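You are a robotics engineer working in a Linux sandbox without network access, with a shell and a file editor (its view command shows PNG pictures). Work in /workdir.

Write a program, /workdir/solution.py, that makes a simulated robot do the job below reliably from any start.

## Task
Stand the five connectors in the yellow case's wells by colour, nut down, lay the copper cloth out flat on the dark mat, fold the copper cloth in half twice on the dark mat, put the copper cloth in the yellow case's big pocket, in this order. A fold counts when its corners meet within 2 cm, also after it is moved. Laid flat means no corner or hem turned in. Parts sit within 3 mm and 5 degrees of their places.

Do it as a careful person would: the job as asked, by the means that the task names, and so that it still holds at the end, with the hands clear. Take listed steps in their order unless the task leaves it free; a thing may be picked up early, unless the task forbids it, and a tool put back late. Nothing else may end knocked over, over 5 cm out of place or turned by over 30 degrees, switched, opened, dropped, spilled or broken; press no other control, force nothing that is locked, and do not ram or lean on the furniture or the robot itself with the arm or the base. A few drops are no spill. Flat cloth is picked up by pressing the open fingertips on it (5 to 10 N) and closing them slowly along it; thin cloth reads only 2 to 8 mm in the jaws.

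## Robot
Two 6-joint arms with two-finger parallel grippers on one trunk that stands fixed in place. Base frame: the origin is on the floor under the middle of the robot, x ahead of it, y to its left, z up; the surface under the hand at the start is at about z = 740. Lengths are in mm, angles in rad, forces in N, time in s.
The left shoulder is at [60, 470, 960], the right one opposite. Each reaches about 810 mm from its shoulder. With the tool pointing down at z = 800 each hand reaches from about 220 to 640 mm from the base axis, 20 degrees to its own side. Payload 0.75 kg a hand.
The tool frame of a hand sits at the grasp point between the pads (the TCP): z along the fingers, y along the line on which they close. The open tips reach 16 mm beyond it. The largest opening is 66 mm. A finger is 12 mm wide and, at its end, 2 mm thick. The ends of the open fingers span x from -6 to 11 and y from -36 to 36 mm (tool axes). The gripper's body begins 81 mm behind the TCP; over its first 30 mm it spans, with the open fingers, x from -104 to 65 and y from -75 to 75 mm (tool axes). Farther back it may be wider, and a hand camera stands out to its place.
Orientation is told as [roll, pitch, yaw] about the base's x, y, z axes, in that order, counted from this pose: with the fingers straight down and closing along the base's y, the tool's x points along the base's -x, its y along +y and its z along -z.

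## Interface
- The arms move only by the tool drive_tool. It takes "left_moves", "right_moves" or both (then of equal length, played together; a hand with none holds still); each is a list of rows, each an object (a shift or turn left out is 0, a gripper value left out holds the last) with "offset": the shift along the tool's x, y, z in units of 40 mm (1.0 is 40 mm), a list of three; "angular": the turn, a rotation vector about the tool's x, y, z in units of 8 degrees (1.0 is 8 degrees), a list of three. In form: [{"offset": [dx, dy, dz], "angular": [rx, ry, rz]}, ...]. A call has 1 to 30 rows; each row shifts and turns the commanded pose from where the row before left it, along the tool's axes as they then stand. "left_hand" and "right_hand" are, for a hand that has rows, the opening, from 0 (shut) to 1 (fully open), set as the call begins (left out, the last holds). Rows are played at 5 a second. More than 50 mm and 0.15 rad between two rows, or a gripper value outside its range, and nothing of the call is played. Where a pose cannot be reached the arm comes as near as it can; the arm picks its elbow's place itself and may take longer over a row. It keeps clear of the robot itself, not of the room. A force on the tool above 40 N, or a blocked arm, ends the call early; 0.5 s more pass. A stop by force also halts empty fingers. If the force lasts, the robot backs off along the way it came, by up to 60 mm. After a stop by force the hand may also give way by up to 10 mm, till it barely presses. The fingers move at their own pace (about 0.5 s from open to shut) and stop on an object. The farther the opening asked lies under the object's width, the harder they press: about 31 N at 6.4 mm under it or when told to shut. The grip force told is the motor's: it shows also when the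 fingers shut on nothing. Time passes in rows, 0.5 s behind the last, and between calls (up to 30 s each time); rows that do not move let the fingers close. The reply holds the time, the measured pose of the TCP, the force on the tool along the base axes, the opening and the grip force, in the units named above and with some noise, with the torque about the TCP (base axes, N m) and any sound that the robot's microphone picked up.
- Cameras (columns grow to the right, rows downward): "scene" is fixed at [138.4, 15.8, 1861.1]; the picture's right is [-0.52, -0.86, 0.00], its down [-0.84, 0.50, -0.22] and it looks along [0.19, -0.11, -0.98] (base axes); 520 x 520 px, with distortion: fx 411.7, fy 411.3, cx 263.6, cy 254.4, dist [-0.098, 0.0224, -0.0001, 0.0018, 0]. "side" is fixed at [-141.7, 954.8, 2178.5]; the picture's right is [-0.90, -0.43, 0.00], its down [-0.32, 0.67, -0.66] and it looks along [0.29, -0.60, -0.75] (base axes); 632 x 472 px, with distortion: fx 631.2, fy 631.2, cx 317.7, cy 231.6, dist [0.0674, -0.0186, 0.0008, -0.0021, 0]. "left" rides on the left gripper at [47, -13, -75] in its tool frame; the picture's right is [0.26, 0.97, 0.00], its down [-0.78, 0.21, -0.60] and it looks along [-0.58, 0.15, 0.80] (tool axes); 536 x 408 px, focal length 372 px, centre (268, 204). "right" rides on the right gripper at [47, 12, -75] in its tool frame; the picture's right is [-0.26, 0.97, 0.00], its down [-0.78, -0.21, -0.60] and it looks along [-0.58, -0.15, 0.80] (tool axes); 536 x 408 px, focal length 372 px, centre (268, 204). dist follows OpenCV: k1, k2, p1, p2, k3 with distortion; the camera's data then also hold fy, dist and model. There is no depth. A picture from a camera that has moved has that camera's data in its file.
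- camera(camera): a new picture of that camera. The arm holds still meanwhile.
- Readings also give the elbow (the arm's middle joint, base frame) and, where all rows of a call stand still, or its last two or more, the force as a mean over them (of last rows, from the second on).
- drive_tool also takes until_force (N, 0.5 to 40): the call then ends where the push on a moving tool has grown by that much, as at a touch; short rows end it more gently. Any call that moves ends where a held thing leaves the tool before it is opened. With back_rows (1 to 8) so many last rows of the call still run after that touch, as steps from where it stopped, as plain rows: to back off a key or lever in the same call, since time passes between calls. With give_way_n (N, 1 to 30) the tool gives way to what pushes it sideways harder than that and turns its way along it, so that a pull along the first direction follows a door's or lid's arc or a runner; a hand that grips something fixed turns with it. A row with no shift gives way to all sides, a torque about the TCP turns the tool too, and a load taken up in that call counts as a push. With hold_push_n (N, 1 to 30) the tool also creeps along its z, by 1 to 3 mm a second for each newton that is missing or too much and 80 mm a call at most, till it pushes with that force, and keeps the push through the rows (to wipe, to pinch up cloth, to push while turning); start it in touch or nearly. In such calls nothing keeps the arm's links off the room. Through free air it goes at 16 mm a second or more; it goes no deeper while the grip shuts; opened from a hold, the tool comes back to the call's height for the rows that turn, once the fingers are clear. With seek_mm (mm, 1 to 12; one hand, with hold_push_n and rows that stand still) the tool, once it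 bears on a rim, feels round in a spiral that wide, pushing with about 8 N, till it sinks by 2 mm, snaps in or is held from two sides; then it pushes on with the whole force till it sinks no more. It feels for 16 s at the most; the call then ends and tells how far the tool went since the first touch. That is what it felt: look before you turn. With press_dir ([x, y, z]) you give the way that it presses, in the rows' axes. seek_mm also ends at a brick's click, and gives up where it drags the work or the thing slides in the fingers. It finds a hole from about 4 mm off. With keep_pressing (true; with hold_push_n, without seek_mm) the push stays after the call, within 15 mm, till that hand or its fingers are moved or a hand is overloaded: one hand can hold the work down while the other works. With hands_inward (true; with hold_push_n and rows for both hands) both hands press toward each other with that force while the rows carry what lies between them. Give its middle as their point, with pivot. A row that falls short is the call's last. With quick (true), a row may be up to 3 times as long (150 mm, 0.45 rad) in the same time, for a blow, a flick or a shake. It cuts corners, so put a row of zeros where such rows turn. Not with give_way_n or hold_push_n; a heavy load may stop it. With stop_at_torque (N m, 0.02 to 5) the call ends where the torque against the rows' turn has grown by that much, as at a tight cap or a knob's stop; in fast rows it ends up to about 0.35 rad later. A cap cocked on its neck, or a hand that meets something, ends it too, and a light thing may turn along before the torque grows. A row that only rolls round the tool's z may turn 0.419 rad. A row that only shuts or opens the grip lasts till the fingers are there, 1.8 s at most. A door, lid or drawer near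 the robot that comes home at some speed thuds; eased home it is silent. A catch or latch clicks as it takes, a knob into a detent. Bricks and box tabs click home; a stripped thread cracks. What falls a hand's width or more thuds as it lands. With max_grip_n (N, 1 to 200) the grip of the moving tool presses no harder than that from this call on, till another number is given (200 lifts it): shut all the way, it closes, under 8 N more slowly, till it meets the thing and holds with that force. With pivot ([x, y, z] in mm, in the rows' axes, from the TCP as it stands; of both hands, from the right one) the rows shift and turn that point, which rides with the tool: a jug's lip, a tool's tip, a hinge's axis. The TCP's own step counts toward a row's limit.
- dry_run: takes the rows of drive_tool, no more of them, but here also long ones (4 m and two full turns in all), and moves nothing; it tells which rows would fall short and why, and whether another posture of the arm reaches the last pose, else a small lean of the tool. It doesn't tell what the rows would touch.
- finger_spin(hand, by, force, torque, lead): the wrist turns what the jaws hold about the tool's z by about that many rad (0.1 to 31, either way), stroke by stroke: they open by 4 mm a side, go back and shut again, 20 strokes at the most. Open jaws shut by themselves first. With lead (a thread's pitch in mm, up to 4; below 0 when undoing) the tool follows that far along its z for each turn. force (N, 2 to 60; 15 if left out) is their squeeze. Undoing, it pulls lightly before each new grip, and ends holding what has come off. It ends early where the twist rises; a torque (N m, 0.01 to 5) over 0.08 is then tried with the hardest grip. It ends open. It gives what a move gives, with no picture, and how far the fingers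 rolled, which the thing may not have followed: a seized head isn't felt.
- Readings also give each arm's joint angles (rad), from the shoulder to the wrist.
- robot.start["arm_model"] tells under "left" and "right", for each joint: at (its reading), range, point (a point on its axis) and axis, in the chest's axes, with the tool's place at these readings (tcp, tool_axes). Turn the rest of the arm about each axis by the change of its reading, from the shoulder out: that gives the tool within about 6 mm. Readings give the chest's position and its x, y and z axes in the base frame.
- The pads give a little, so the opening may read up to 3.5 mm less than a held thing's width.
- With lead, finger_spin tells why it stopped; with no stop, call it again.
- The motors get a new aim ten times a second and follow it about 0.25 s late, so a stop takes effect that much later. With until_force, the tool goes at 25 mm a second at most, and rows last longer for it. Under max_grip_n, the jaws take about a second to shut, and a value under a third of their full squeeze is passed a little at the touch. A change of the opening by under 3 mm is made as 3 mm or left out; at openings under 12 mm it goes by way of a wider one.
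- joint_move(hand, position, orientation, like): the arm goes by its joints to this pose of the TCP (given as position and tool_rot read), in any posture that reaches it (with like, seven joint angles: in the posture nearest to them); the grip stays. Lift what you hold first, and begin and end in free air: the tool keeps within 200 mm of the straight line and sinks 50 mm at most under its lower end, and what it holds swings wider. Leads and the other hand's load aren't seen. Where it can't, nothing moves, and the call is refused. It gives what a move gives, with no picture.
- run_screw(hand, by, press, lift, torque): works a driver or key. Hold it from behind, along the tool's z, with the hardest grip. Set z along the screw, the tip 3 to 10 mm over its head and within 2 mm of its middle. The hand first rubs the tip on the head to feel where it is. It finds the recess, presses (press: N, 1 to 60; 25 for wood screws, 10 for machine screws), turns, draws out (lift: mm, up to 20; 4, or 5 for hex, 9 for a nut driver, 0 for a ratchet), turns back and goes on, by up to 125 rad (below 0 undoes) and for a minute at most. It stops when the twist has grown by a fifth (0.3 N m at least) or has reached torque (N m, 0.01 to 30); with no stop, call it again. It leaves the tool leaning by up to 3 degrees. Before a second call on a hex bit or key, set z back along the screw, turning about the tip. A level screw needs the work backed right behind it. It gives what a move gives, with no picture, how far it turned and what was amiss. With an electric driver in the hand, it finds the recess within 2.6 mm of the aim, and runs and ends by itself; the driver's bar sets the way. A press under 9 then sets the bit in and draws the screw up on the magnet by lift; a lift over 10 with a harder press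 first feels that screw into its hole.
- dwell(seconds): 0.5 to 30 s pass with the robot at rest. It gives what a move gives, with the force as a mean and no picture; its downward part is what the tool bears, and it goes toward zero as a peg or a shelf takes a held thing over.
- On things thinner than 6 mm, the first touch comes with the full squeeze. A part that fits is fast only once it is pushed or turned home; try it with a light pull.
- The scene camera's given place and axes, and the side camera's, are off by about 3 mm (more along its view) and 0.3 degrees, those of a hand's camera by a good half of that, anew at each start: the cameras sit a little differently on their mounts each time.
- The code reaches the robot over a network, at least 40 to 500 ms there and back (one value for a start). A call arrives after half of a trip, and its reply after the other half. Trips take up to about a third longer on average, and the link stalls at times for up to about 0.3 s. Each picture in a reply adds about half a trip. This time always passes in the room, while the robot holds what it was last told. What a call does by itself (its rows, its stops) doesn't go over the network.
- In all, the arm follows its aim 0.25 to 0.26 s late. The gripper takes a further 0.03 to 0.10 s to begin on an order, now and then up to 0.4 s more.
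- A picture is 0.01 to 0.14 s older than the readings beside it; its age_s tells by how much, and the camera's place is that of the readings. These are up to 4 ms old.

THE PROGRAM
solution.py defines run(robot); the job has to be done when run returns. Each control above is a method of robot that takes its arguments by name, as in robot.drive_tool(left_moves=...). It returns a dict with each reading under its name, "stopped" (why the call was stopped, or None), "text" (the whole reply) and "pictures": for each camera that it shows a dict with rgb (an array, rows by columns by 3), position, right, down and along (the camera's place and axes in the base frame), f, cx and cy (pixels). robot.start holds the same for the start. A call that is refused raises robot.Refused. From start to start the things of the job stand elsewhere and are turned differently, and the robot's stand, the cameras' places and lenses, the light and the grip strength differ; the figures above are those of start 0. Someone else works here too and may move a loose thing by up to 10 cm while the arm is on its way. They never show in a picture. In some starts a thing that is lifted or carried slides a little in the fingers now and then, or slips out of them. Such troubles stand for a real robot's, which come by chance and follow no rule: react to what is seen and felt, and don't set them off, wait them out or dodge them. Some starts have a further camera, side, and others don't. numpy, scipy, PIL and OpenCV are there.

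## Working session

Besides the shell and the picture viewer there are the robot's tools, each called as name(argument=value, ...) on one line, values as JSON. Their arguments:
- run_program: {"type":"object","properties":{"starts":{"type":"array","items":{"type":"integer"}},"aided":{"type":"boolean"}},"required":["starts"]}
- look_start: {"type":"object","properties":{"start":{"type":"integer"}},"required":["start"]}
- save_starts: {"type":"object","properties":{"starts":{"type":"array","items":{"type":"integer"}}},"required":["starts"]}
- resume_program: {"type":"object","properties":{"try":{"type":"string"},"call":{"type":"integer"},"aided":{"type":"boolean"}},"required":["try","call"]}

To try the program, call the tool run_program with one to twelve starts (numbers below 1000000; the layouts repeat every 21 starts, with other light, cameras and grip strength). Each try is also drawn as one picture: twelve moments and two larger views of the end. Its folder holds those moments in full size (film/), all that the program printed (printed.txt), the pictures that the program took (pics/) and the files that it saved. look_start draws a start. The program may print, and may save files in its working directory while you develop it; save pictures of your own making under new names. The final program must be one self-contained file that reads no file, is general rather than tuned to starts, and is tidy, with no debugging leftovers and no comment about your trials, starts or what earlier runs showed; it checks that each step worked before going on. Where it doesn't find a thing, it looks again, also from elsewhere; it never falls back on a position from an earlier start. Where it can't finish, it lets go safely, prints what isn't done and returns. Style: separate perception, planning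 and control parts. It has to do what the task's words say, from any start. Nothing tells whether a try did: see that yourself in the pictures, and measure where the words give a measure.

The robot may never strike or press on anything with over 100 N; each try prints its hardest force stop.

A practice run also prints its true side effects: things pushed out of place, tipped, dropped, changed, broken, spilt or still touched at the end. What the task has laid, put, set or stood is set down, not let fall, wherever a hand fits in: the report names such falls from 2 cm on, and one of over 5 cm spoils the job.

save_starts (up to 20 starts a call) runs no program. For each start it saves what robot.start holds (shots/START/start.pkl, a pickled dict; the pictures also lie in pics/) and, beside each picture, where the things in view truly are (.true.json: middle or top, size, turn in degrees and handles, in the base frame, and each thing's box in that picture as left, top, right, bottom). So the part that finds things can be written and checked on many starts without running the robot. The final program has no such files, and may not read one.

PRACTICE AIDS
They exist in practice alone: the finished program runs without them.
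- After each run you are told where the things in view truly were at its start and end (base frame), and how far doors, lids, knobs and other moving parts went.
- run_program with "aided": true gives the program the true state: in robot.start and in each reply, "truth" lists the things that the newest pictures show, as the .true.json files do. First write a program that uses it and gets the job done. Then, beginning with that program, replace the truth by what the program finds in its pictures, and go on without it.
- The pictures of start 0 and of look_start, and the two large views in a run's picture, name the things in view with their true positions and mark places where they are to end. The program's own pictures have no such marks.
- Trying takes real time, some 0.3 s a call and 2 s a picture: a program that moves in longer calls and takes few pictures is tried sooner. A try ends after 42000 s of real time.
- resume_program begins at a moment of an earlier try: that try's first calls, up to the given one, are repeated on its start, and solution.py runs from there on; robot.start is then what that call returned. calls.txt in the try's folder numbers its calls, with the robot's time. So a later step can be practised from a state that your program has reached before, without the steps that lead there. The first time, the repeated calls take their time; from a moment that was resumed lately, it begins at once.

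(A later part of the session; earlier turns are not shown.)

```bash
cd /workdir; cat src/10_geometry.py src/50_control.py src/60_survey.py
```

```text
"""Packs a range test kit: five connectors into their wells, then the copper cloth,
spread out and folded twice on the mat, into the big pocket.

Parts: geometry, perception, planning, control, and the job that ties them together.
Lengths are in mm, angles in rad. A pose is [x, y, z, yaw, lean_x, lean_y]: the place of
the TCP, the heading of the hand, and the way and angle by which the fingers lean.
"""
import itertools

import cv2
import numpy as np
from scipy import ndimage
from scipy.optimize import least_squares
from scipy.spatial.transform import Rotation

# ======================================================================================
# Geometry
# ======================================================================================

HANDS = ("left", "right")
UP = np.array([0.0, 0.0, 1.0])
FINGERS_DOWN = np.diag([-1.0, 1.0, -1.0])
TIP = 16.0
FINGER_HALF = 6.0
FULL_GAP = 66.0
DEG = np.pi / 180

TABLE_Z = 740.0
MAT_Z = 742.0
MAT_HALF = 205.0
CASE_HALF = np.array([145.0, 113.0])
CASE_RIM_Z = 774.0
POCKET_MIDDLE = np.array([30.5, 0.0])
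POCKET_HALF = np.array([111.5, 110.0])
POCKET_Z = 744.0
RING_Z = 772.7
RING_OUTER = 17.5
RING_INNER = 12.3
WELL_FLOOR_Z = 750.0
CLOTH_SIDE = 320.0
WELLS = {"green": (-113.1, -87.05), "white": (-113.1, -43.95), "blue": (-113.1, 3.1),
         "orange": (-113.1, 44.15), "red": (-113.1, 85.15)}
SQUARE = np.array([[-1.0, -1.0], [1.0, -1.0], [1.0, 1.0], [-1.0, 1.0]])


def norm(v):
    return np.linalg.norm(v, axis=-1)


def unit(v):
    v = np.asarray(v, float)
    return v / np.maximum(norm(v), 1e-9)[..., None]


def wrap(angle, period=2 * np.pi):
    return (angle + period / 2) % period - period / 2


def heading(v):
    return np.arctan2(v[1], v[0])


def way(angle):
    return np.array([np.cos(angle), np.sin(angle)])


def left_of(v):
    return np.stack([-v[..., 1], v[..., 0]], -1)


def turned(v, angle):
    return np.cos(angle) * v + np.sin(angle) * left_of(v)


def at_height(xy, z):
    xy = np.asarray(xy, float)[..., :2]
    return np.concatenate([xy, np.broadcast_to(z, xy.shape[:-1])[..., None]], -1)


def placed(place, points):
    """Points of a thing that stands at place = [x, y, yaw], in the base frame."""
    c, s = way(place[2])
    out = np.array(points, float)
    out[..., :2] = out[..., :2] @ np.array([[c, s], [-s, c]]) + place[:2]
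    return out


def unplaced(place, points):
    c, s = way(place[2])
    return (np.asarray(points, float)[..., :2] - place[:2]) @ np.array([[c, -s], [s, c]])


def turn(rotvec):
    return cv2.Rodrigues(np.asarray(rotvec, float))[0]


def rotvec_of(matrix):
    return Rotation.from_matrix(matrix).as_rotvec()


def frame(rotation, origin):
    out = np.eye(4)
    out[:3, :3], out[:3, 3] = rotation, origin
    return out


def twist(x):
    return frame(turn(x[:3]), x[3:6])


def twist_of(transform):
    return np.r_[rotvec_of(transform[:3, :3]), transform[:3, 3]]


def steps_through(frames):
    """The twists that lead from each frame to the next."""
    return [twist_of(np.linalg.inv(a) @ b) for a, b in zip(frames, frames[1:])]


def moved(transform, points):
    return np.asarray(points, float) @ transform[:3, :3].T + transform[:3, 3]


def pose(xy, z, yaw=0.0, lean=(0.0, 0.0)):
    return np.array([xy[0], xy[1], z, yaw, lean[0], lean[1]], float)


def raised(p, dz):
    return p + np.array([0, 0, dz, 0, 0, 0])


def frame_of(p):
    return frame(turn([p[5], -p[4], 0.0]) @ turn(p[3] * UP) @ FINGERS_DOWN, p[:3])


def pose_of(transform, near_yaw):
    fingers = transform[:3, 2]
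    lean = unit(fingers[:2]) * np.arccos(np.clip(-fingers[2], -1, 1))
    upright = turn([-lean[1], lean[0], 0.0]) @ transform[:3, :3]
    yaw = near_yaw + wrap(heading(-upright[:2, 0]) - near_yaw)
    return pose(transform[:2, 3], transform[2, 3], yaw, lean)


def backed(p, distance):
    """The pose drawn back along its fingers."""
    return np.r_[p[:3] - distance * frame_of(p)[:3, 2], p[3:]]


def withdrawn(p, distance):
    """The pose drawn back along its pads, as steeply as they allow."""
    closing = frame_of(p)[:3, 1]
    return np.r_[p[:3] + distance * unit(UP - closing[2] * closing), p[3:]]


def by_tips(p):
    """The pose that puts the fingertips, not the TCP, at the place of p."""
    return backed(p, TIP)


def support_z(xy, mat, case):
    """The height of what a small thing would rest on there."""
    on_case = unplaced(case, xy)
    if (np.abs(on_case - POCKET_MIDDLE) < POCKET_HALF).all():
        return POCKET_Z
    if (np.abs(on_case) < CASE_HALF).all():
        return RING_Z
    return MAT_Z if (np.abs(unplaced(mat, xy)) < MAT_HALF).all() else TABLE_Z


def most_lean_ahead(tips, yaw):
    """How far the fingers may lean along x there before the gripper nears the robot's plate."""
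    return (tips[0] - 244 - 13 * abs(np.sin(yaw)) + 0.6 * max(0.0, tips[2] - 765)) / 103


class Setback(Exception):
    """A step did not work out; the job looks again and decides how to go on."""


class Arm:
    """Kinematics of one arm, and the errors by which it differs from its readings.

    errors: six joint offsets, a shift of the shoulder, a twist of the camera on its mount.
    """

    JOINTS = [0, 1, 3, 4, 5, 6]
    ERROR_SPREAD = np.array([0.03, 0.02, 0.02, 0.06, 0.04, 0.06, 8, 8, 6,
                             0.004, 0.004, 0.004, 2, 2, 2])

    def __init__(self, model, chest):
        def pick(key):
            return np.array(model[key], float)[self.JOINTS]

        self.zero, self.limits = pick("at"), pick("range")
        self.axes, self.points = unit(pick("axis")), pick("point") + chest
        axes = Rotation.from_matrix(np.array(model["tool_axes"]).T).as_matrix()
        self.tool = frame(axes, np.array(model["tcp"]) + chest)
        self.shoulder = self.points[1]
        self.hand_length = norm(self.points[4] - self.tool[:3, 3])
        self.span = norm(self.points[2] - self.points[1]) + norm(self.points[4] - self.points[2])
        self.roll_sign = np.sign(self.axes[5] @ self.tool[:3, 2])
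        self.errors = np.zeros(15)

    def chain(self, q):
        """Tool frame at the joint angles q, and the joints' axes and points there."""
        rotation, shift = np.eye(3), np.zeros(3)
        axes, points = np.empty((6, 3)), np.empty((6, 3))
        for j in range(6):
            axes[j], points[j] = rotation @ self.axes[j], rotation @ self.points[j] + shift
            rotation = rotation @ turn(self.axes[j] * (q[j] - self.zero[j]))
            shift = points[j] - rotation @ self.points[j]
        return frame(rotation, shift) @ self.tool, axes, points

    def correction(self, q, errors=None):
        """Takes a frame on the hand from where it is read to where it truly is."""
        errors = self.errors if errors is None else errors
        out = self.chain(q + errors[:6])[0] @ np.linalg.inv(self.chain(q)[0])
        out[:3, 3] += errors[6:9]
        return out

    def true_camera(self, q, read_frame, errors=None):
        errors = self.errors if errors is None else errors
        return self.correction(q, errors) @ read_frame @ twist(errors[9:])

    def bearing(self, xy):
        return heading(np.asarray(xy)[:2] - self.shoulder[:2])

    def joints_for(self, p, margin=0.06):
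        """Joint readings at which the tool truly has the pose p; None if out of reach."""
        goal = frame_of(p)
        goal[:3, 3] -= self.errors[6:9]
        wrist = goal[:3, 3] - self.hand_length * goal[:3, 2]
        if norm(wrist - self.shoulder) > self.span - 40 * margin - 1:
            return None
        bearing = self.bearing(wrist)
        q = np.array([bearing * self.axes[0, 2], 0.1, 1.7, 0.0, 1.2,
                      wrap(bearing - p[3]) * self.roll_sign])
        for _ in range(40):
            now, axes, points = self.chain(q)
            miss = np.r_[(goal[:3, 3] - now[:3, 3]) / 300, rotvec_of(goal[:3, :3] @ now[:3, :3].T)]
            if norm(miss) < 2e-4:
                q = q - self.errors[:6]
                inside = (q > self.limits[:, 0] + margin) & (q < self.limits[:, 1] - margin)
                return q if inside.all() and q[4] > 0.12 else None
            jacobian = np.vstack([np.cross(axes, now[:3, 3] - points).T / 300, axes.T])
            step = np.linalg.solve(jacobian.T @ jacobian + 1e-5 * np.eye(6), jacobian.T @ miss)
            q = q + step * min(1.0, 0.5 / np.abs(step).max())
        return None

    def slack(self, p):
        """How much farther the arm could stretch in that pose."""
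        return self.span - norm(moved(frame_of(p), -self.hand_length * UP) - self.errors[6:9] - self.shoulder)

    def takes(self, p):
        """Whether the arm has the pose with room to spare, off the robot's own plate and with the wrist bent."""
        tips = moved(frame_of(p), TIP * UP)
        if self.slack(p) < 14 or p[4] > most_lean_ahead(tips, p[3]) + 1e-6:
            return False
        q = self.joints_for(p)
        return q is not None and q[4] > 0.22 and abs(q[3]) < 1.5

    def reaching(self, xy, z, yaw, lean=(0.0, 0.0)):
        """A pose with the fingertips there, as near to that yaw and lean as the arm allows."""
        bearing = self.bearing(xy)
        for turn_share, lean_share in itertools.product((1.0, 0.8, 0.5, 0.0), np.linspace(1, 0, 13)):
            facing = bearing + turn_share * (yaw - bearing)
            for more in np.arange(0, 1.35, 0.03):
                leaning = lean_share * np.asarray(lean) + more * way(bearing)
                leaning[0] = min(leaning[0], most_lean_ahead(at_height(xy, z), facing))
                p = by_tips(pose(xy, z, facing, leaning))
                if self.takes(p):
                    return p
                if self.slack(p) > 60:
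                    break
        raise Setback("a place is out of reach")


# ======================================================================================
# Control: the robot's calls, in true poses
# ======================================================================================

OUT_OF_REACH = "out of reach"


class Rig:
    """Moves the hands and takes pictures, with the arms' errors taken out."""

    MAX_ROWS = 30

    def __init__(self, robot):
        self.robot = robot
        self.readings = {key: value for key, value in robot.start.items() if key != "pictures"}
        chest = np.array(self.readings["chest position"])
        self.arms = {hand: Arm(self.readings["arm_model"][hand], chest) for hand in HANDS}
        self.aims = {hand: self.read_frame(hand) for hand in HANDS}
        self.fixed_cameras = [camera for camera in ("scene", "side") if camera in robot.start.get("pictures", {})]
        self.tones = {}
        self.scene_twist = np.zeros(6)

    def call(self, control, **arguments):
        reply = getattr(self.robot, control)(**arguments)
        self.readings.update({key: value for key, value in reply.items() if key != "pictures"})
        return reply

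    def joints(self, hand):
        return np.array(self.readings[hand + "_joint angles"])[Arm.JOINTS]

    def read_frame(self, hand):
        rotation = Rotation.from_euler("xyz", self.readings[hand + "_tool_rot"]).as_matrix()
        return frame(rotation @ FINGERS_DOWN, self.readings[hand + "_position"])

    def tool(self, hand):
        return self.arms[hand].correction(self.joints(hand)) @ self.read_frame(hand)

    def pose(self, hand):
        tool = self.tool(hand)
        return pose_of(tool, self.arms[hand].bearing(tool[:3, 3]) - self.joints(hand)[5] * self.arms[hand].roll_sign)

    def lag(self, hand):
        """The twist from where the hand was told to be to where it is."""
        return twist_of(np.linalg.inv(self.aims[hand]) @ self.read_frame(hand))

    def gap(self, hand):
        return self.readings[hand + "_finger_gap"]

    def look(self, camera):
        view = View(self.call("camera", camera=camera)["pictures"][camera], self.tones.get(camera))
        if camera in HANDS:
            view.joints, view.tool, view.gap = self.joints(camera), self.tool(camera), self.gap(camera)
            view.frame = self.arms[camera].true_camera(view.joints, view.read_frame)
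        elif camera == "scene":
            view.frame = view.read_frame @ twist(self.scene_twist)
        return view

    def rows(self, hand, poses, start, longest=1.0):
        """Rows that lead from the read frame start through the true poses."""
        arm, q, rows = self.arms[hand], self.joints(hand), []
        for p in poses:
            solved = arm.joints_for(p, 0.0)
            q = q if solved is None else solved
            goal = np.linalg.inv(arm.correction(q)) @ frame_of(p)
            step = np.linalg.inv(start) @ goal
            shift, rotvec = step[:3, 3], rotvec_of(step[:3, :3])
            shift = shift * min(1.0, longest * 49 / max(norm(shift), 1e-9))
            rotvec = rotvec * min(1.0, longest * 0.148 / max(norm(rotvec), 1e-9))
            rows.append(np.r_[rotvec, shift])
            start = start @ twist(rows[-1])
        return rows

    @staticmethod
    def moves(rows):
        return {hand + "_moves": [{"offset": (s[3:] / 40).tolist(), "angular": (s[:3] / (8 * DEG)).tolist()}
                                  for s in steps] for hand, steps in rows.items()}

    def drive(self, rows, gaps=None, **options):
        """Plays rows (hand: list of twists in the tool's axes). Gives why it stopped, or None."""
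        count = len(next(iter(rows.values())))
        for first in range(0, count, self.MAX_ROWS):
            part = {hand: steps[first:first + self.MAX_ROWS] for hand, steps in rows.items()}
            arguments = self.moves(part)
            if first == 0:
                arguments.update({hand + "_hand": float(gap / FULL_GAP) for hand, gap in (gaps or {}).items()})
            reply = self.call("drive_tool", **arguments, **options)
            stopped = reply["stopped"] or (OUT_OF_REACH if OUT_OF_REACH in reply["text"] else None)
            for hand, steps in part.items():
                for step in steps:
                    self.aims[hand] = self.aims[hand] @ twist(step)
                if stopped or norm(self.lag(hand)[3:]) > 45:
                    self.aims[hand] = self.read_frame(hand)
                elif "hold_push_n" in options:
                    self.aims[hand] = self.aims[hand] @ frame(np.eye(3), self.lag(hand)[5] * UP)
            if stopped:
                return stopped
        return None

    def glide(self, paths, pace=35.0, gaps=None, rest=0, heed=0.2, **options):
        """Leads the hands through their poses (hand: list of poses), pace mm a row.

        heed: the share of the joints' present lag that the way makes up for.
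        """
        paths = {hand: [self.pose(hand), *path] for hand, path in paths.items()}
        legs = {hand: list(zip(path, path[1:])) for hand, path in paths.items()}
        poses = {hand: [] for hand in paths}
        for leg in zip(*legs.values()):
            count = max(max(norm(b[:3] - a[:3]) / pace, norm(b[3:] - a[3:]) / min(0.125, pace / 150))
                        for a, b in leg)
            count = max(1, int(np.ceil(count - 0.2)))
            for hand, (a, b) in zip(paths, leg):
                poses[hand] += [a + (b - a) * (k + 1) / count for k in range(count)]
        for hand in paths:
            self.aims[hand] = self.aims[hand] @ twist(heed * self.lag(hand))
        rows = {hand: self.rows(hand, poses[hand], self.aims[hand]) + [np.zeros(6)] * rest
                for hand in paths}
        return self.drive(rows, gaps, **options)

    def settle(self, goals, **options):
        """A short step to the goals (hand: pose) that makes up for the joints' present lag."""
        stopped = self.glide({hand: [goal] for hand, goal in goals.items()}, pace=5, heed=0.75, **options)
        if stopped and stopped != OUT_OF_REACH:
            raise Setback("the way is blocked")

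    def descend(self, goals, heights, offset=raised, **options):
        """Comes down on the goals step by step. The joints keep turning one way, so their lag is steady."""
        for height in heights:
            self.settle({hand: offset(goal, height) for hand, goal in goals.items()}, **options)

    def slide(self, hand, start, finish, push):
        """Moves the pressing hand from one pose to the other, and makes up for what friction holds back."""
        for _ in range(3):
            frames = [frame_of(p) for p in np.linspace(start, finish, int(norm(finish[:2] - start[:2]) / 10) + 2)]
            self.drive({hand: steps_through(frames)}, hold_push_n=push)
            start = np.r_[self.pose(hand)[:2], finish[2:]]
            if norm(finish[:2] - start[:2]) < 3:
                break

    def still(self, hands, count, gaps=None, **options):
        return self.drive({hand: [np.zeros(6)] * count for hand in hands}, gaps, **options)


# ======================================================================================
# The job
# ======================================================================================

PARK = {"left": pose((170, 690), 1020, 0.6), "right": pose((170, -690), 1020, -0.6)}
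OUTLOOK = {"left": pose((260, 220), 1120, -0.4), "right": pose((260, -300), 1120, 0.2)}

# Places from which the hands look at the landmarks: offset, height, yaw, lean (degrees).
SURVEY_VIEWS = {
    "right": [("case", (-170, 0), 1030, 0, (0, 0)), ("case", (-120, 0), 880, 0, (0, 0)),
              ("case", (-100, 60), 900, -55, (0, 0)), ("case", (-60, -20), 960, 10, (-22, 0)),
              ("case", (-110, -70), 900, 65, (0, 0)), ("mat", (-130, -200), 1000, 45, (0, 0)),
              ("mat", (-110, -60), 900, 130, (10, 15)), ("mat", (-60, -70), 940, 55, (12, 16)),
              ("mat", (60, -120), 890, -40, (20, 15))],
    "left": [("mat", (-160, 140), 1030, -40, (0, 0)), ("mat", (-100, 200), 900, 0, (0, 0)),
             ("mat", (60, 170), 870, 5, (22, -12)), ("mat", (-60, 50), 950, -80, (10, -20)),
             ("mat", (-120, -30), 890, -90, (12, -30)), ("mat", (-110, 130), 890, -140, (0, 0)),
             ("mat", (-130, 150), 880, 100, (0, 0))],
}


class Job:
    """What all steps share: the robot, and where the mat and the case are."""

    def __init__(self, robot):
        self.rig = Rig(robot)
        self.mat = self.case = None
        self.touch = np.array([2.0, 2.0])

    def park(self, *hands):
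        """Takes the hands up and out of the fixed cameras' way."""
        rig = self.rig
        paths = {}
        for hand in hands:
            now = rig.pose(hand)
            if norm(now[:3] - PARK[hand][:3]) > 40:
                clear = now if now[2] > 900 else rig.arms[hand].reaching(now[:2], 890, now[3], now[4:])
                paths[hand] = [clear, PARK[hand]]
        if paths:
            rig.glide(paths, pace=45)

    def overviews(self, free=HANDS):
        """Pictures of the bench from one place after another, with the free hands out of the way."""
        self.park(*free)
        for camera in self.rig.fixed_cameras:
            yield self.rig.look(camera)
        for hand in free:
            self.rig.glide({hand: [OUTLOOK[hand]]}, pace=45, rest=1)
            view = self.rig.look(hand)
            self.park(hand)
            yield view

    def first_seen(self, find, what, free=HANDS):
        for view in self.overviews(free):
            found = find(view)
            if found is not None:
                return found
        raise Setback(f"the {what} is not to be seen")

    def find_landmarks(self):
        """Finds the mat and the case again, in case they have been moved."""
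        scene = next(self.overviews())
        for name, place in (("mat", find_mat(scene)), ("case", find_case(scene))):
            if place is not None and norm(place[:2] - getattr(self, name)[:2]) > 4:
                setattr(self, name, place)

    def learn_tone(self, camera, view):
        """Takes a camera's colour cast from its first good view of the mat."""
        tone = None if camera in self.rig.tones else view.tone_on(self.mat)
        if tone:
            self.rig.tones[camera] = tone
            view.set_tone(tone)

    def survey(self):
        """Finds the mat and the case, and measures each arm's errors against them."""
        rig = self.rig
        self.mat = self.first_seen(find_mat, "mat")
        scene = rig.look("scene")
        self.learn_tone("scene", scene)
        self.case = self.first_seen(find_case, "case")
        survey = Survey(rig.arms, self.mat, self.case)
        survey.add("scene", scene, 0.9 * DEG)
        for hand in HANDS:
            doubt = 9 * DEG
            for landmark, offset, z, yaw, lean in SURVEY_VIEWS[hand]:
                goal = pose(getattr(survey, landmark)[:2] + offset, z, yaw * DEG, np.array(lean) * DEG)
                if rig.arms[hand].joints_for(goal) is None:
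                    continue
                rig.glide({hand: [goal]}, pace=45, rest=1)
                view = rig.look(hand)
                self.learn_tone(hand, view)
                if survey.add(hand, view, doubt):
                    survey.solve()
                    doubt = 2.7 * DEG
            self.park(hand)
        self.mat, self.case, rig.scene_twist = survey.mat, survey.case, survey.scene_twist
```

```bash
cd /workdir; cat src/35_cloth.py; cat dev/c7.py dev/e42.py dev/e40.py dev/build.py dev/harness.py
```

```text
# ======================================================================================
# Perception: the cloth
# ======================================================================================

TABLE = Plan((150, -660), (740, 640), 1.5)
SEEN_WIDER = 5.0


class Tip:
    """A pointed place on the cloth's outline.

    flaw is how far it is from a square corner, rise how high it stands over the table.
    """

    def __init__(self, xy, outward, flaw=0.0, rise=0.0):
        self.xy, self.outward, self.flaw, self.rise = np.asarray(xy, float), unit(outward), flaw, rise

    def shifted(self, by):
        return Tip(self.xy + by, self.outward, self.flaw, self.rise)

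    def inside(self, depth):
        return self.shifted(-depth * self.outward)

    def flat(self):
        """The tip as it would lie if it were not raised."""
        return Tip(self.xy + min(self.rise ** 2 / 40, self.rise) * self.outward, self.outward, self.flaw)


def copper_map(view, grid, z):
    """Where on a grid of points at that height the picture shows copper cloth."""
    pixels = view.project(at_height(grid, z))
    chroma = view.sample(view.chroma, pixels)
    redness = chroma[..., 0] - 0.45 * chroma[..., 1]
    seen = view.shows(pixels, none_of(DARK, RED, YELLOW))
    slate = ndimage.maximum_filter(view.labels == SLATE, 7)
    mask = seen & (redness > np.where(view.pick(slate, pixels, False), 0.14, 0.17))
    return cv2.morphologyEx(mask.astype(np.uint8), cv2.MORPH_OPEN, np.ones((3, 3)))


class Shape:
    """The cloth's outline from above, as points STEP mm apart, anticlockwise."""

    STEP = 2.0

    def __init__(self, contour):
        if cv2.contourArea(contour.astype(np.float32), True) < 0:
            contour = contour[::-1]
        contour = ndimage.gaussian_filter1d(contour, 1.2, axis=0, mode="wrap")
        closed = np.vstack([contour, contour[:1]])
        run = np.r_[0, np.cumsum(norm(np.diff(closed, axis=0)))]
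        stations = np.arange(0, run[-1], self.STEP)
        self.points = np.stack([np.interp(stations, run, closed[:, k]) for k in (0, 1)], 1)
        moments = cv2.moments(self.points.astype(np.float32))
        self.share = moments["m00"] / CLOTH_SIDE ** 2
        self.middle = np.array([moments["m10"], moments["m01"]]) / moments["m00"]

    @staticmethod
    def seen_in(view):
        """The largest patch of cloth on the table, or None."""
        contours, _ = cv2.findContours(copper_map(view, TABLE.xy, MAT_Z + 2), cv2.RETR_EXTERNAL, cv2.CHAIN_APPROX_NONE)
        largest = max(contours, key=cv2.contourArea, default=None)
        if largest is None or cv2.contourArea(largest) * TABLE.cell ** 2 < 0.05 * CLOTH_SIDE ** 2:
            return None
        return Shape(TABLE.to_xy(largest[:, 0]))

    def stretch(self, index, first, last):
        """The points from first to last mm along the outline from a point."""
        steps = np.arange(round(first / self.STEP), round(last / self.STEP) + 1)
        return self.points[(index + steps) % len(self.points)]

    def tip_at(self, index, leg=40):
        legs = [self.stretch(index, -leg, -8)[::-1], self.stretch(index, 8, leg)]
        ways = [unit(part[-4:].mean(0) - part[:4].mean(0)) for part in legs]
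        bends = [np.abs((part - part.mean(0)) @ left_of(along)).max() for part, along in zip(legs, ways)]
        angle = wrap(heading(ways[0]) - heading(ways[1]) - np.pi) + np.pi
        normals = left_of(np.array(ways))
        point = self.points[index]
        offsets = [(part.mean(0) - point) @ normal for part, normal in zip(legs, normals)]
        blunt = norm(np.linalg.lstsq(normals, offsets, rcond=0.1)[0])
        flaw = sum(bends) + max(0.0, blunt - 3) + 20 * abs(angle - np.pi / 2)
        outward = unit(point - self.stretch(index, -24, 24).mean(0))
        return Tip(point + 2.5 * outward, outward, flaw)

    def tips(self):
        """All pointed places, the most like a corner first."""
        before, after = (np.roll(self.points, k, 0) for k in (8, -8))
        bulge = ((self.points - before) * -left_of(unit(after - before))).sum(1)
        peaks = (bulge == ndimage.maximum_filter1d(bulge, 15, mode="wrap")) & (bulge > 4)
        return sorted((self.tip_at(index) for index in np.flatnonzero(peaks)), key=lambda tip: tip.flaw)

    def farthest(self, direction):
        return self.tip_at(int((self.points @ direction).argmax()))

    def core(self):
        """The place that lies deepest inside it."""
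        low, high = self.points.min(0), self.points.max(0)
        return min(Plan(low, high, 10.0).xy.reshape(-1, 2), key=self.beyond)

    def box(self):
        """The corners of the tightest rectangle round it, anticlockwise."""
        corners = cv2.boxPoints(cv2.minAreaRect(self.points.astype(np.float32))).astype(float)
        return corners[np.argsort(heading((corners - corners.mean(0)).T))]

    def corners(self):
        """The tips toward the rectangle's corners."""
        box = self.box()
        return [self.farthest(unit(box[k] - box[k - 1]) + unit(box[k] - box[k - 3])) for k in range(4)]

    def frame(self):
        """Where the outer lines of its four sides meet, anticlockwise from the near right."""
        box = self.box()
        normals, offsets = [], []
        for a, b in zip(np.roll(box, 1, 0), box):
            along = unit(b - a)
            run, depth = (self.points - a) @ along, (self.points - a) @ left_of(along)
            near = (depth < 45) & (np.abs(run / norm(b - a) - 0.5) < 0.38)
            run, depth, line = run[near], depth[near], np.zeros(2)
            for slack in (20, 10, 5, 3, 3) * int(near.sum() > 10):
                miss = depth - np.polyval(line, run)
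                line = np.polyfit(run, depth, 1, w=1 / np.hypot(1, np.maximum(miss, -0.3 * miss) * 2 / slack))
            normals.append(left_of(along) - line[0] * along)
            offsets.append(normals[-1] @ a + line[1])
        return np.array([np.linalg.solve([normals[k], normals[k - 3]], [offsets[k], offsets[k - 3]]) for k in range(4)])

    def beyond(self, xy):
        """How far a point lies outside the outline (below 0: inside)."""
        return -cv2.pointPolygonTest(self.points.astype(np.float32), (float(xy[0]), float(xy[1])), True)

    def dents(self, least):
        """Places where the outline falls short of its frame by more than that, the deepest first."""
        corners = self.frame()
        border = np.vstack([np.linspace(a, b, 40, endpoint=False) for a, b in zip(corners, np.roll(corners, -1, 0))])
        depths = np.array([self.beyond(xy) for xy in border])
        dents = []
        for k in np.argsort(-depths):
            if depths[k] > least and all(norm(border[k] - dent.xy) > 65 for dent in dents):
                inner = self.points[norm(self.points - border[k]) < depths[k] + 2].mean(0)
                dents.append(Tip(inner, border[k] - inner, flaw=depths[k]))
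        return dents


def side_middles(corners):
    """The middles of a frame's sides with their ways outward: right, far, left, near."""
    middles = (corners + np.roll(corners, -1, 0)) / 2
    return [Tip(middles[k], middles[k] - middles[k - 2]) for k in range(4)]


def side_lengths(corners):
    return norm(np.roll(corners, -1, 0) - corners)


def tip_near(view, tip, z, slack):
    """The tip as a hand's camera shows it from close by; None if it isn't within slack."""
    plan = Plan(tip.xy - 25 - slack, tip.xy + 25 + slack, 0.75)
    offsets = plan.xy[copper_map(view, plan.xy, z + tip.rise) > 0] - tip.xy
    along, across = offsets @ tip.outward, offsets @ left_of(tip.outward)
    near = (np.abs(across) < max(16, 0.7 * slack)) & (along > -10 - slack)
    if near.sum() < 40:
        return None
    reach = along[near] - 0.15 * np.abs(across[near])
    offset = offsets[near][reach > reach.max() - 0.8].mean(0)
    return tip.shifted(offset) if norm(offset) < slack else None


def tip_in_space(inner, outer, tip, z, slack):
    """The tip with its rise, from a view from over the cloth and one from over the tip."""
    first, second = (tip_near(view, Tip(tip.xy, tip.outward, tip.flaw), z, slack) for view in (inner, outer))
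    if first is None or second is None:
        return second
    slopes = [(seen.xy - view.eye[:2]) / (view.eye[2] - z) for seen, view in ((first, inner), (second, outer))]
    rise = np.clip((first.xy - second.xy) @ tip.outward / ((slopes[0] - slopes[1]) @ tip.outward), 0, 30)
    return Tip(second.xy - rise * slopes[1], tip.outward, tip.flaw, rise)


def hem_near(view, spot, z, slack=25):
    """The spot moved onto the hem as a hand's camera shows it; None if no hem is within slack."""
    runs, across = np.arange(-slack, slack, 0.5), np.arange(-22, 22.1, 2)
    grid = spot.xy + runs[None, :, None] * spot.outward + across[:, None, None] * left_of(spot.outward)
    ends = [runs[line > 0].max() for line in copper_map(view, grid, z) if line.any()]
    if len(ends) < 8 or np.median(ends) > slack - 2:
        return None
    return spot.shifted(np.median(ends) * spot.outward)


def lies_at(view, hem, z):
    """Whether cloth lies on the mat just inside that place of a hem."""
    runs, across = np.arange(4, 14, 0.5), np.arange(-12, 12.1, 1)
    grid = hem.xy - runs[None, :, None] * hem.outward + across[:, None, None] * left_of(hem.outward)
    return copper_map(view, grid, z).mean() > 0.5

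def I(a): return str(np.rint(a).astype(int).tolist()).replace(' ','')
def F1(a): return str(np.round(np.asarray(a,float),1).tolist()).replace(' ','')
def _fmt(a):
    if isinstance(a,Tip): return 'Tip(%s,%d,f%.0f)'%(I(a.xy),heading(a.outward)/DEG,a.flaw)
    if isinstance(a,Connector): return a.name
    if isinstance(a,dict): return '{'+' '.join(k[0]+':'+_fmt(v) for k,v in a.items())+'}'
    if isinstance(a,(Shape,list)) or callable(a): return ''
    if isinstance(a,np.ndarray): return I(a)
    return '%.2f'%a if isinstance(a,float) else str(a)
SUM=[]; LIMIT=[1e9]
class TimeUp(Exception): pass
def _wrap(cls,name,after=None,short=None,before=None):
    f=getattr(cls,name)
    def g(self,*a,**k):
        if short:
            if self.rig.readings['clock']>LIMIT[0]: raise TimeUp
            print('[%d] %s t=%d'%(NCALL[0],name.upper(),self.rig.readings['clock']),*[_fmt(x) for x in a]); SUM.append(short+(a[0].name[0] if a and isinstance(a[0],Connector) else ''))
        if before: before(self,*a,**k)
        try: r=f(self,*a,**k)
        except Setback as e:
            if short and not hasattr(e,'told'): print('   [%d] SETBACK'%NCALL[0],e); SUM.append('!'); e.told=1
            raise
        if after: after(self,r,*a,**k)
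        return r
    g.__name__=name
    setattr(cls,name,g)
def corners_now(job):
    t=cloth_truth(job)
    return np.array(t['own_corners'],float) if t else None
def meet(c,strip):
    D=norm(c[:,None]-c[None]); return np.sort(D,1)[:,1].max() if strip else D.max()
def _shape(self,shape):
    t=cloth_truth(self.job); F=shape.frame()
    c=np.array(t['own_corners']) if t else np.zeros((4,3))
    print('[%d] SHAPE %.3f/%s'%(NCALL[0],shape.share,t and t['lies_open']),'true',I(c))
    last=[s for s in ['x']+SUM if s[0] in 'DSLBFWGx'][-1]
    if shape.share>.68 or last[0] in 'FW': print('      frame',I(F),I(side_lengths(F)),[_fmt(d) for d in shape.dents(8)])
    SUM.append('%d'%(100*t['lies_open']) if t else '?')
    if last[0] in 'FW' and t:
        m=meet(c,t['lies_open']>.4); print('      MEET %.0f'%m,'beyond %.0f'%beyond_pocket(shape,self.job.case) if last=='W' else ''); SUM.append('(%.0f)'%m)
def _touch(self,r,poses,gap,push):
    print('   [%d] touch %d'%(NCALL[0],gap),*['%s miss%s at%s yaw %.0f lean %.0f'%(h[0],I((self.rig.pose(h)-p)[:3]),I(self.tips(h)[:2]),p[3]/DEG,norm(p[4:])/DEG) for h,p in poses.items()])
def _shut(self,r,hands,push,*a,**k):
    c=''
    if isinstance(self,Folding):
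        for h in hands: self.rig.look(h); c=corners_now(self.job)
    print('   [%d] gaps'%NCALL[0],[self.rig.gap(h) for h in hands],'at',[I(self.tips(h)-(0,0,744))+I(self.rig.pose(h)[4:]/DEG) for h in hands],'' if c is None or len(c)==0 else I(c))
def _take(self,r,*a,**k): print('   took',_fmt(r))
def _loc(self,r,spots,poses): print('   located',*['%s%s rise %.0f'%(h[0],I(r[h].xy-spots[h].xy),r[h].rise) for h in r])
def _hems(self,r,hems,*a): c=corners_now(self.job); print('   [%d] hems'%NCALL[0],*[h[0]+I(r[h].xy-hems[h].xy) for h in r],'' if c is None else I(c))
def _prerel(self,poses,*a,**k):
    if isinstance(self,Folding):
        self.rig.look('left' if 'left' in poses else 'scene'); c=corners_now(self.job); print('   [%d] low'%NCALL[0],[I(self.tips(h)-(0,0,744)) for h in poses],'' if c is None else I(c))
_slide=Rig.slide
def slide(self,hand,start,finish,push):
    a=self.pose(hand)-start; _slide(self,hand,start,finish,push); print('   [%d] slid'%NCALL[0],hand[0],I(finish[:2]),'miss',I(a[:3]),I((self.pose(hand)-finish)[:3]))
Rig.slide=slide
_wrap(Handling,'locate',_loc); _wrap(Folding,'find_hems',_hems); _wrap(Handling,'release',before=_prerel)
_wrap(Handling,'shape',_shape); _wrap(Handling,'touch_down',_touch); _wrap(Handling,'shut',_shut); _wrap(Handling,'take',_take)
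for n,s in (('open_out','O'),('lay_again','A'),('draw_out','D'),('lay_triangle','S'),('lay_by_edge','L'),('smooth','B'),('fetch','G')): _wrap(Spreading,n,short=s)
for n,s in (('halve','F1'),('quarter','F2'),('square_up','FQ'),('stow','W')): _wrap(Folding,n,short=s)

def true_conn(job,c):
    for t in job.rig.readings.get('truth') or []:
        if t['name'].startswith(c.name): return t
def _round(self,r): print('   [%d] loose'%NCALL[0],{k:(I(w[:3,3]),'up' if w[2,2]>.9 else int(heading(-w[:2,2])/DEG),round(float(s),2)) for k,(w,s) in self.loose.items()},'seated',sorted(self.seated))
def _picked(self,r,c,gap,plan): p=self.rig.pose('right'); print('   [%d] picked'%NCALL[0],I(p[:3]),I(p[3:]/DEG),'gap',self.rig.gap('right'),'held',F1(self.held[:3,3]))
def _aim(self,r,c): print('   [%d] aim held'%NCALL[0],F1(self.held[:3,3]),I(self.held[:2,2]/DEG),'case',F1(self.job.case[:2]),'depth %.0f'%self.depth())
def _line(self,r,c,yaw): print('   [%d] mouth'%NCALL[0],F1((self.rig.pose('right')-r)[:3]),'yaw',int(yaw/DEG))
def _press(self,r): print('   [%d] pressed depth %.1f'%(NCALL[0],self.depth())); SUM.extend(['p']*(not r))
def _carried(self,r,c,goal): print('   [%d] carried, low %.0f'%(NCALL[0],self.lowest(c,self.rig.pose('right'))))
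def _seat(self,r,c): t=true_conn(self.job,c); print('   truth',t and (t['centre'],t.get('foot_top_z')),'well',I(self.well(c)))
_wrap(Seating,'look_round',_round); _wrap(Seating,'pick_up',_picked); _wrap(Seating,'aim',_aim); _wrap(Seating,'line_up',_line); _wrap(Seating,'press_home',_press); _wrap(Seating,'carry',_carried)
_wrap(Seating,'seat',_seat,short='s'); _wrap(Seating,'stand_up',short='u'); _wrap(Seating,'set_down',short='d')
_lies=lies_at
def lies_at(view,hem,z):
    r=_lies(view,hem,z); c=corners_now(JOB[0]); print('   [%d] lifted'%NCALL[0],I(moved(view.tool,TIP*UP)-(0,0,744)),'TOP ONLY' if r else 'lower held','' if c is None else I(c)); SUM.extend(['t']*int(r)); return r
_carry=Handling.carry
def carry(self,stations,**k):
    _carry(self,stations,**k)
    if isinstance(self,Folding) and k.get('rest')==3:
        self.rig.look('scene'); c=corners_now(self.job); print('   [%d] hanging'%NCALL[0],[I(self.tips(h)-(0,0,744)) for h in stations[0]],'' if c is None else I(c))
Handling.carry=carry
def closeups(self,shape):
    last=[s for s in ['x']+SUM if s[0] in 'DSLBFWGx'][-1]
    if last[0] not in 'FW' or SUM[-3]=='!' or not .2<shape.share<.6: return
    F=shape.frame()
    spots={'left':F[3],'right':F[0]} if last=='F1' else {'left':F[3]} if last in('F2','FQ') else {'right':F[3]}
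    try:
        self.move([{h:self.arms[h].reaching(xy+(8,0),815,self.arms[h].bearing(xy)) for h,xy in spots.items()}],pace=45,rest=1,gaps=dict.fromkeys(spots,FULL_GAP))
        for h in spots: self.rig.look(h)
        print('   [%d] closeup'%NCALL[0])
    except Setback as e: print('closeup',e)
    self.job.park(*spots)
_wrap(Handling,'shape',closeups)
def experiment(job):
    LIMIT[0]=700
    rng=np.random.default_rng(zlib.crc32(str([job.rig.readings[h+'_wrist_force'] for h in HANDS]).encode()))
    Folding.PEEL=rng.choice([16.,21.]); Spreading.EDGE_HEIGHT=rng.choice([26.,44.])
    SUM.append('p%d h%d:'%(Folding.PEEL,Spreading.EDGE_HEIGHT))
    try:
        job.survey(); print('mat',job.mat,'case',job.case)
        while True:
            P=Packing(job); SUM.append('END%d t%d|'%(P.run(),job.rig.readings['clock']))
            if job.rig.readings['clock']>480: break
            try: P.spreading.fetch(Shape.seen_in(next(job.overviews())))
            except Setback: P.spreading.let_go()
    except TimeUp: SUM.append('TIME')
    finally: builtins.print(*SUM,'t%d'%job.rig.readings['clock'])
def experiment(job):
    LIMIT[0]=1000
    try:
        job.survey(); print('mat',job.mat,'case',job.case)
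        SUM.append('LEFT%s t%d|'%(Seating(job).run(),job.rig.readings['clock'])); job.find_landmarks()
        SUM.append('END%d'%Packing(job).run())
    except TimeUp: SUM.append('TIME')
    finally: builtins.print(*SUM,'t%d'%job.rig.readings['clock'])
import sys,glob,pickle,base64,zlib
# build.py a.py,b.py [run call]...
src=''.join(open(f).read() for f in sorted(glob.glob('/workdir/src/*.py')))
if len(sys.argv)>1:
    st={}
    for run,c in zip(sys.argv[2::2],sys.argv[3::2]):
        st[run,int(c)]=base64.b64encode(zlib.compress(pickle.load(open(f'/workdir/runs/{run}/log.pkl','rb'))['check'][int(c)])).decode()
    src+=open('/workdir/dev/harness.py').read()+f'\nSTATES={st!r}\n'+''.join(open(f).read() for f in sys.argv[1].split(','))
compile(src,'solution.py','exec')
open('/workdir/solution.py','w').write(src)


# ---- development harness
import pickle, base64, zlib, traceback
np.set_printoptions(suppress=True, precision=2, linewidth=200)
import builtins, io
OUT = []
def print(*a):
    f = io.StringIO(); builtins.print(*a, file=f); OUT.append(f.getvalue())
VIEWS = []; NCALL = [0]; CHECK = {}
_call, _look = Rig.call, Rig.look
def call(self, control, **a):
    r = _call(self, control, **a); NCALL[0] += 1
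    if r.get("stopped"): print("  [%d] stopped:" % NCALL[0], r["stopped"])
    odd = [l for l in r.get("text", "").split("\n") if l != "taken" and not any(l.startswith(k) for k in ("clock", "left_", "right_", "chest", "left joints allow", "right joints allow"))]
    if odd: print("  [%d] text:" % NCALL[0], odd)
    snapshot(); return r
def look(self, camera):
    v = _look(self, camera)
    VIEWS.append(dict(call=NCALL[0], camera=camera, frame=v.frame, tool=v.tool, joints=v.joints, tone=v.tone, gap=getattr(v, 'gap', None), truth=self.readings.get("truth"),
                      poses={h: self.pose(h) for h in HANDS}, gaps={h: self.gap(h) for h in HANDS}))
    return v
Rig.call, Rig.look = call, look
JOB = [None]; FROM = [None]
def snapshot():
    j = JOB[0]
    if j is None: return
    r = j.rig
    CHECK[NCALL[0]] = pickle.dumps(dict(job={k: v for k, v in j.__dict__.items() if isinstance(v, (np.ndarray, int, float, str, bool, tuple, type(None)))},
        rig={k: v for k, v in r.__dict__.items() if k not in ("robot", "arms", "aims")}, errors={h: r.arms[h].errors for h in HANDS}))
def cloth_truth(j):
    for t in j.rig.readings.get("truth") or []:
        if t["name"] == "copper cloth": return t
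def tell(j, tag=""):
    t = cloth_truth(j)
    print("[%d] %s" % (NCALL[0], tag), "t=%.0f" % j.rig.readings["clock"], "gaps", j.rig.gap("left"), j.rig.gap("right"),
          t and (np.array(t["own_corners"]).astype(int).tolist(), t["lies_open"], t["top_z"]))
class _Start:
    def __init__(s, r): s.start = r
def run(robot):
    if STATES:
        sts = [(k, pickle.loads(zlib.decompress(base64.b64decode(v)))) for k, v in STATES.items()]
        key, st = min(sts, key=lambda s: abs(s[1]["rig"]["readings"]["clock"] - robot.start["clock"]) + 50 * np.abs(np.subtract(s[1]["rig"]["readings"]["left_joint angles"], robot.start["left_joint angles"])).sum())
        STATE_CALL = key[1]; FROM[0] = key; print("resumed", key, st["rig"]["readings"]["clock"], robot.start["clock"])
        job = Job(_Start(st["rig"]["readings"])); job.rig.robot = robot; job.rig.fixed_cameras = ['scene']
        job.__dict__.update(st["job"]); job.rig.__dict__.update(st["rig"]); NCALL[0] = STATE_CALL
        for h in HANDS: job.rig.arms[h].errors = st["errors"][h]
    else:
        job = Job(robot)
    JOB[0] = job
    try:
        experiment(job)
    except Exception:
        builtins.print('EXCEPTION')
        print("".join(l for l in traceback.format_exc().splitlines(True) if "^^" not in l and "~~" not in l)[-600:])
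    finally:
        pickle.dump(dict(views=VIEWS, check=CHECK), open("log.pkl", "wb"))
        open("log.txt", "w").write("".join(OUT))
```

```bash
cd /workdir; grep -v 'text:' runs/059_start73/log.txt | cut -c1-220 | head -90; ls runs/059_start73 runs/059_start73/pics | head -40
```

```text
mat [429.35 -28.47   0.  ] case [ 435.64 -373.34    0.  ]
[40] SHAPE 0.200/0.21 true [[514,366,754],[463,298,741],[391,175,743],[511,325,747]]
[40] OPEN_OUT t=76 
   located l[1,2] rise 0
   [54] touch 38 l miss[-3,1,0] at[397,183] yaw -65 lean 2
   [56] gaps [1.6] at ['[416,190,-1][1,1]'] 
   took {l:Tip([389,176],-154,f4)}
[56] DRAW_OUT t=100 [458,272]
[60] SHAPE 0.343/0.37 true [[363,-56,743],[332,80,752],[345,379,776],[402,77,743]]
   located r[-1,1] rise 0
   [72] touch 38 r miss[0,-1,-1] at[361,-41] yaw 5 lean 2
   [74] gaps [1.6] at ['[362,-24,-1][0,1]'] 
   took {r:Tip([362,-53],-85,f5)}
[74] LAY_TRIANGLE t=135
[83] SHAPE 0.471/0.47 true [[534,-172,779],[375,18,757],[568,236,741],[348,31,757]]
   located l[-3,-5] rise 0
   [96] touch 38 l miss[1,-3,1] at[363,23] yaw -84 lean 2
   [98] gaps [1.9] at ['[375,24,2][1,0]'] 
   took {l:Tip([350,25],-173,f15)}
[98] LAY_BY_EDGE t=178
[109] SHAPE 0.552/0.54 true [[251,-146,746],[269,139,744],[582,165,763],[262,167,744]]
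[109] OPEN_OUT t=211 
   located l[-4,4] rise 9
   [121] touch 38 l miss[0,-2,1] at[278,-144] yaw -53 lean 19
   [123] gaps [2.1] at ['[287,-137,4][13,-16]'] 
   took {l:Tip([278,-147],-71,f17)}
[123] DRAW_OUT t=234 [369,56]
[127] SHAPE 0.466/0.46 true [[343,367,770],[382,82,752],[464,-23,750],[233,108,743]]
   located r[-1,2] rise 6
   [139] touch 38 r miss[1,0,-1] at[469,-7] yaw 11 lean 7
   [141] gaps [1.6] at ['[468,6,1][7,3]'] 
   took {r:Tip([465,-19],-78,f15)}
[141] LAY_TRIANGLE t=269
[150] SHAPE 0.492/0.48 true [[571,215,755],[445,-44,753],[555,-161,764],[330,48,744]]
   located l[0,1] rise 0
   [164] touch 38 l miss[-3,1,0] at[339,50] yaw -91 lean 2
   [166] gaps [1.6] at ['[355,50,1][1,0]'] 
   took {l:Tip([329,49],179,f4)}
[166] LAY_BY_EDGE t=314
[177] SHAPE 1.018/0.98 true [[586,152,759],[579,-158,750],[263,-156,754],[266,158,745]]
      frame [[261,-156],[585,-161],[593,164],[264,160]] [324,325,330,316] ['Tip([588,156],53,f9)']
[177] HALVE t=346 
   [180] hems l[0,0] r[0,1] [[586,152,759],[579,-158,750],[263,-156,754],[266,158,745]]
   [188] touch 42 l miss[-1,1,1] at[427,153] yaw -91 lean 0 r miss[0,2,0] at[423,-146] yaw 89 lean 0
   [192] gaps [1.9, 2.2] at ['[429,152,1][0,0]', '[423,-145,-1][0,1]'] [[574,160,753],[567,-161,751],[279,-161,752],[285,164,746]]
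   [194] hanging ['[266,130,155]', '[270,-172,156]'] [[283,128,755],[281,-178,756],[254,-188,758],[252,136,753]]
   [196] low ['[450,131,25]', '[450,-171,27]'] [[314,141,743],[312,-184,743],[313,-188,754],[310,137,752]]
[203] SHAPE 0.524/0.51 true [[330,140,743],[330,-184,743],[330,-188,753],[327,137,751]]
      frame [[321,-188],[488,-183],[485,139],[321,142]] [167,322,164,330] ['Tip([330,-182],-146,f11)', 'Tip([328,137],142,f8)']
      MEET 11 
   [206] closeup
[207] QUARTER t=403 
   [209] hems l[-1,0] [[330,140,743],[330,-184,743],[330,-188,753],[327,137,751]]
   [215] touch 42 l miss[1,-1,2] at[335,-24] yaw 0 lean 24
   [218] slid l [349,-23] miss [1,-1,2] [5,0,2]
   [221] hems l[-2,0] [[330,140,743],[330,-184,743],[330,-184,752],[325,129,750]]
   [228] touch 42 l miss[1,-1,0] at[332,-24] yaw 0 lean 24
   [231] gaps [1.9] at ['[337,-26,4][24,0]'] [[316,117,743],[323,-174,743],[326,-179,751],[315,115,749]]
   [234] lifted [340,-22,17] lower held [[314,112,743],[322,-169,743],[325,-175,751],[312,110,748]]
   [236] hems r[0,0] [[314,112,743],[322,-168,743],[325,-175,751],[312,110,748]]
   [242] touch 44 r miss[1,0,1] at[481,-21] yaw 0 lean 9
   [245] gaps [8.4] at ['[485,-20,1][9,1]'] [[319,112,743],[327,-168,743],[336,-173,750],[321,111,749]]
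   [247] hanging ['[320,87,159]', '[468,85,150]'] [[316,75,763],[303,81,761],[319,60,753],[313,94,765]]
   [249] low ['[342,-98,34]', '[487,-100,11]'] [[333,39,744],[323,30,750],[322,20,743],[339,38,752]]
[256] SHAPE 0.267/0.26 true [[336,23,744],[325,14,750],[326,9,743],[341,23,752]]
      frame [[336,-138],[501,-133],[494,32],[322,27]] [165,165,172,165] ['Tip([331,17],133,f13)', 'Tip([341,-130],-122,f10)', 'Tip([494,-126],-44,f9)']
      MEET 22 
   [258] closeup
[259] SQUARE_UP t=495 
   [266] touch 48 r miss[0,1,-1] at[417,-124] yaw 4 lean 9
   [269] gaps [9.9] at ['[418,-100,0][-1,21]'] [[336,24,744],[325,15,750],[326,9,743],[340,22,754]]
   took {r:Tip([418,-136],-86,f0)}
   [271] hanging ['[421,119,159]'] [[393,-12,750],[380,-16,743],[357,121,751],[399,153,759]]
   [273] low ['[418,-83,20]'] [[397,-13,743],[382,-19,743],[335,50,744],[349,46,755]]
[280] SHAPE 0.262/0.25 true [[397,-13,743],[382,-19,743],[330,12,743],[344,10,752]]
      frame [[362,-151],[492,-109],[514,43],[313,70]] [136,153,203,227] ['Tip([360,37],144,f57)', 'Tip([473,-98],-31,f22)', 'Tip([503,24],59,f21)']
      MEET 72 
   [282] closeup
[283] FETCH t=544 
   [290] touch 42 r miss[0,1,4] at[418,-23] yaw 51 lean 0
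   [292] gaps [2.1] at ['[416,-19,3][0,0]'] 
[301] SHAPE 0.156/0.16 true [[370,116,761],[425,111,743],[353,80,743],[416,60,789]]
[301] OPEN_OUT t=592 
   located l[-8,0] rise 19
   [315] touch 38 l miss[1,0,1] at[386,-45] yaw 5 lean 12
   [317] gaps [3.3] at ['[385,-26,4][12,2]'] 
   took {l:Tip([380,-48],-85,f18)}
[317] DRAW_OUT t=615 [412,52]
[321] SHAPE 0.300/0.31 true [[375,232,753],[365,112,755],[315,196,763],[340,273,760]]
   located r[-7,1] rise 11
runs/059_start73:
calls.txt
film
film.png
log.pkl
log.txt
pics
printed.txt
solution.py

runs/059_start73/pics:
000_left.json
000_left.png
000_right.json
000_right.png
000_scene.json
000_scene.png
000_side.json
000_side.png
002_scene.json
002_scene.png
003_scene.json
003_scene.png
004_scene.json
004_scene.png
007_left.json
007_left.png
009_left.json
009_left.png
012_left.json
012_left.png
014_left.json
014_left.png
017_left.json
017_left.png
019_left.json
019_left.png
023_left.json
023_left.png
027_right.json
```

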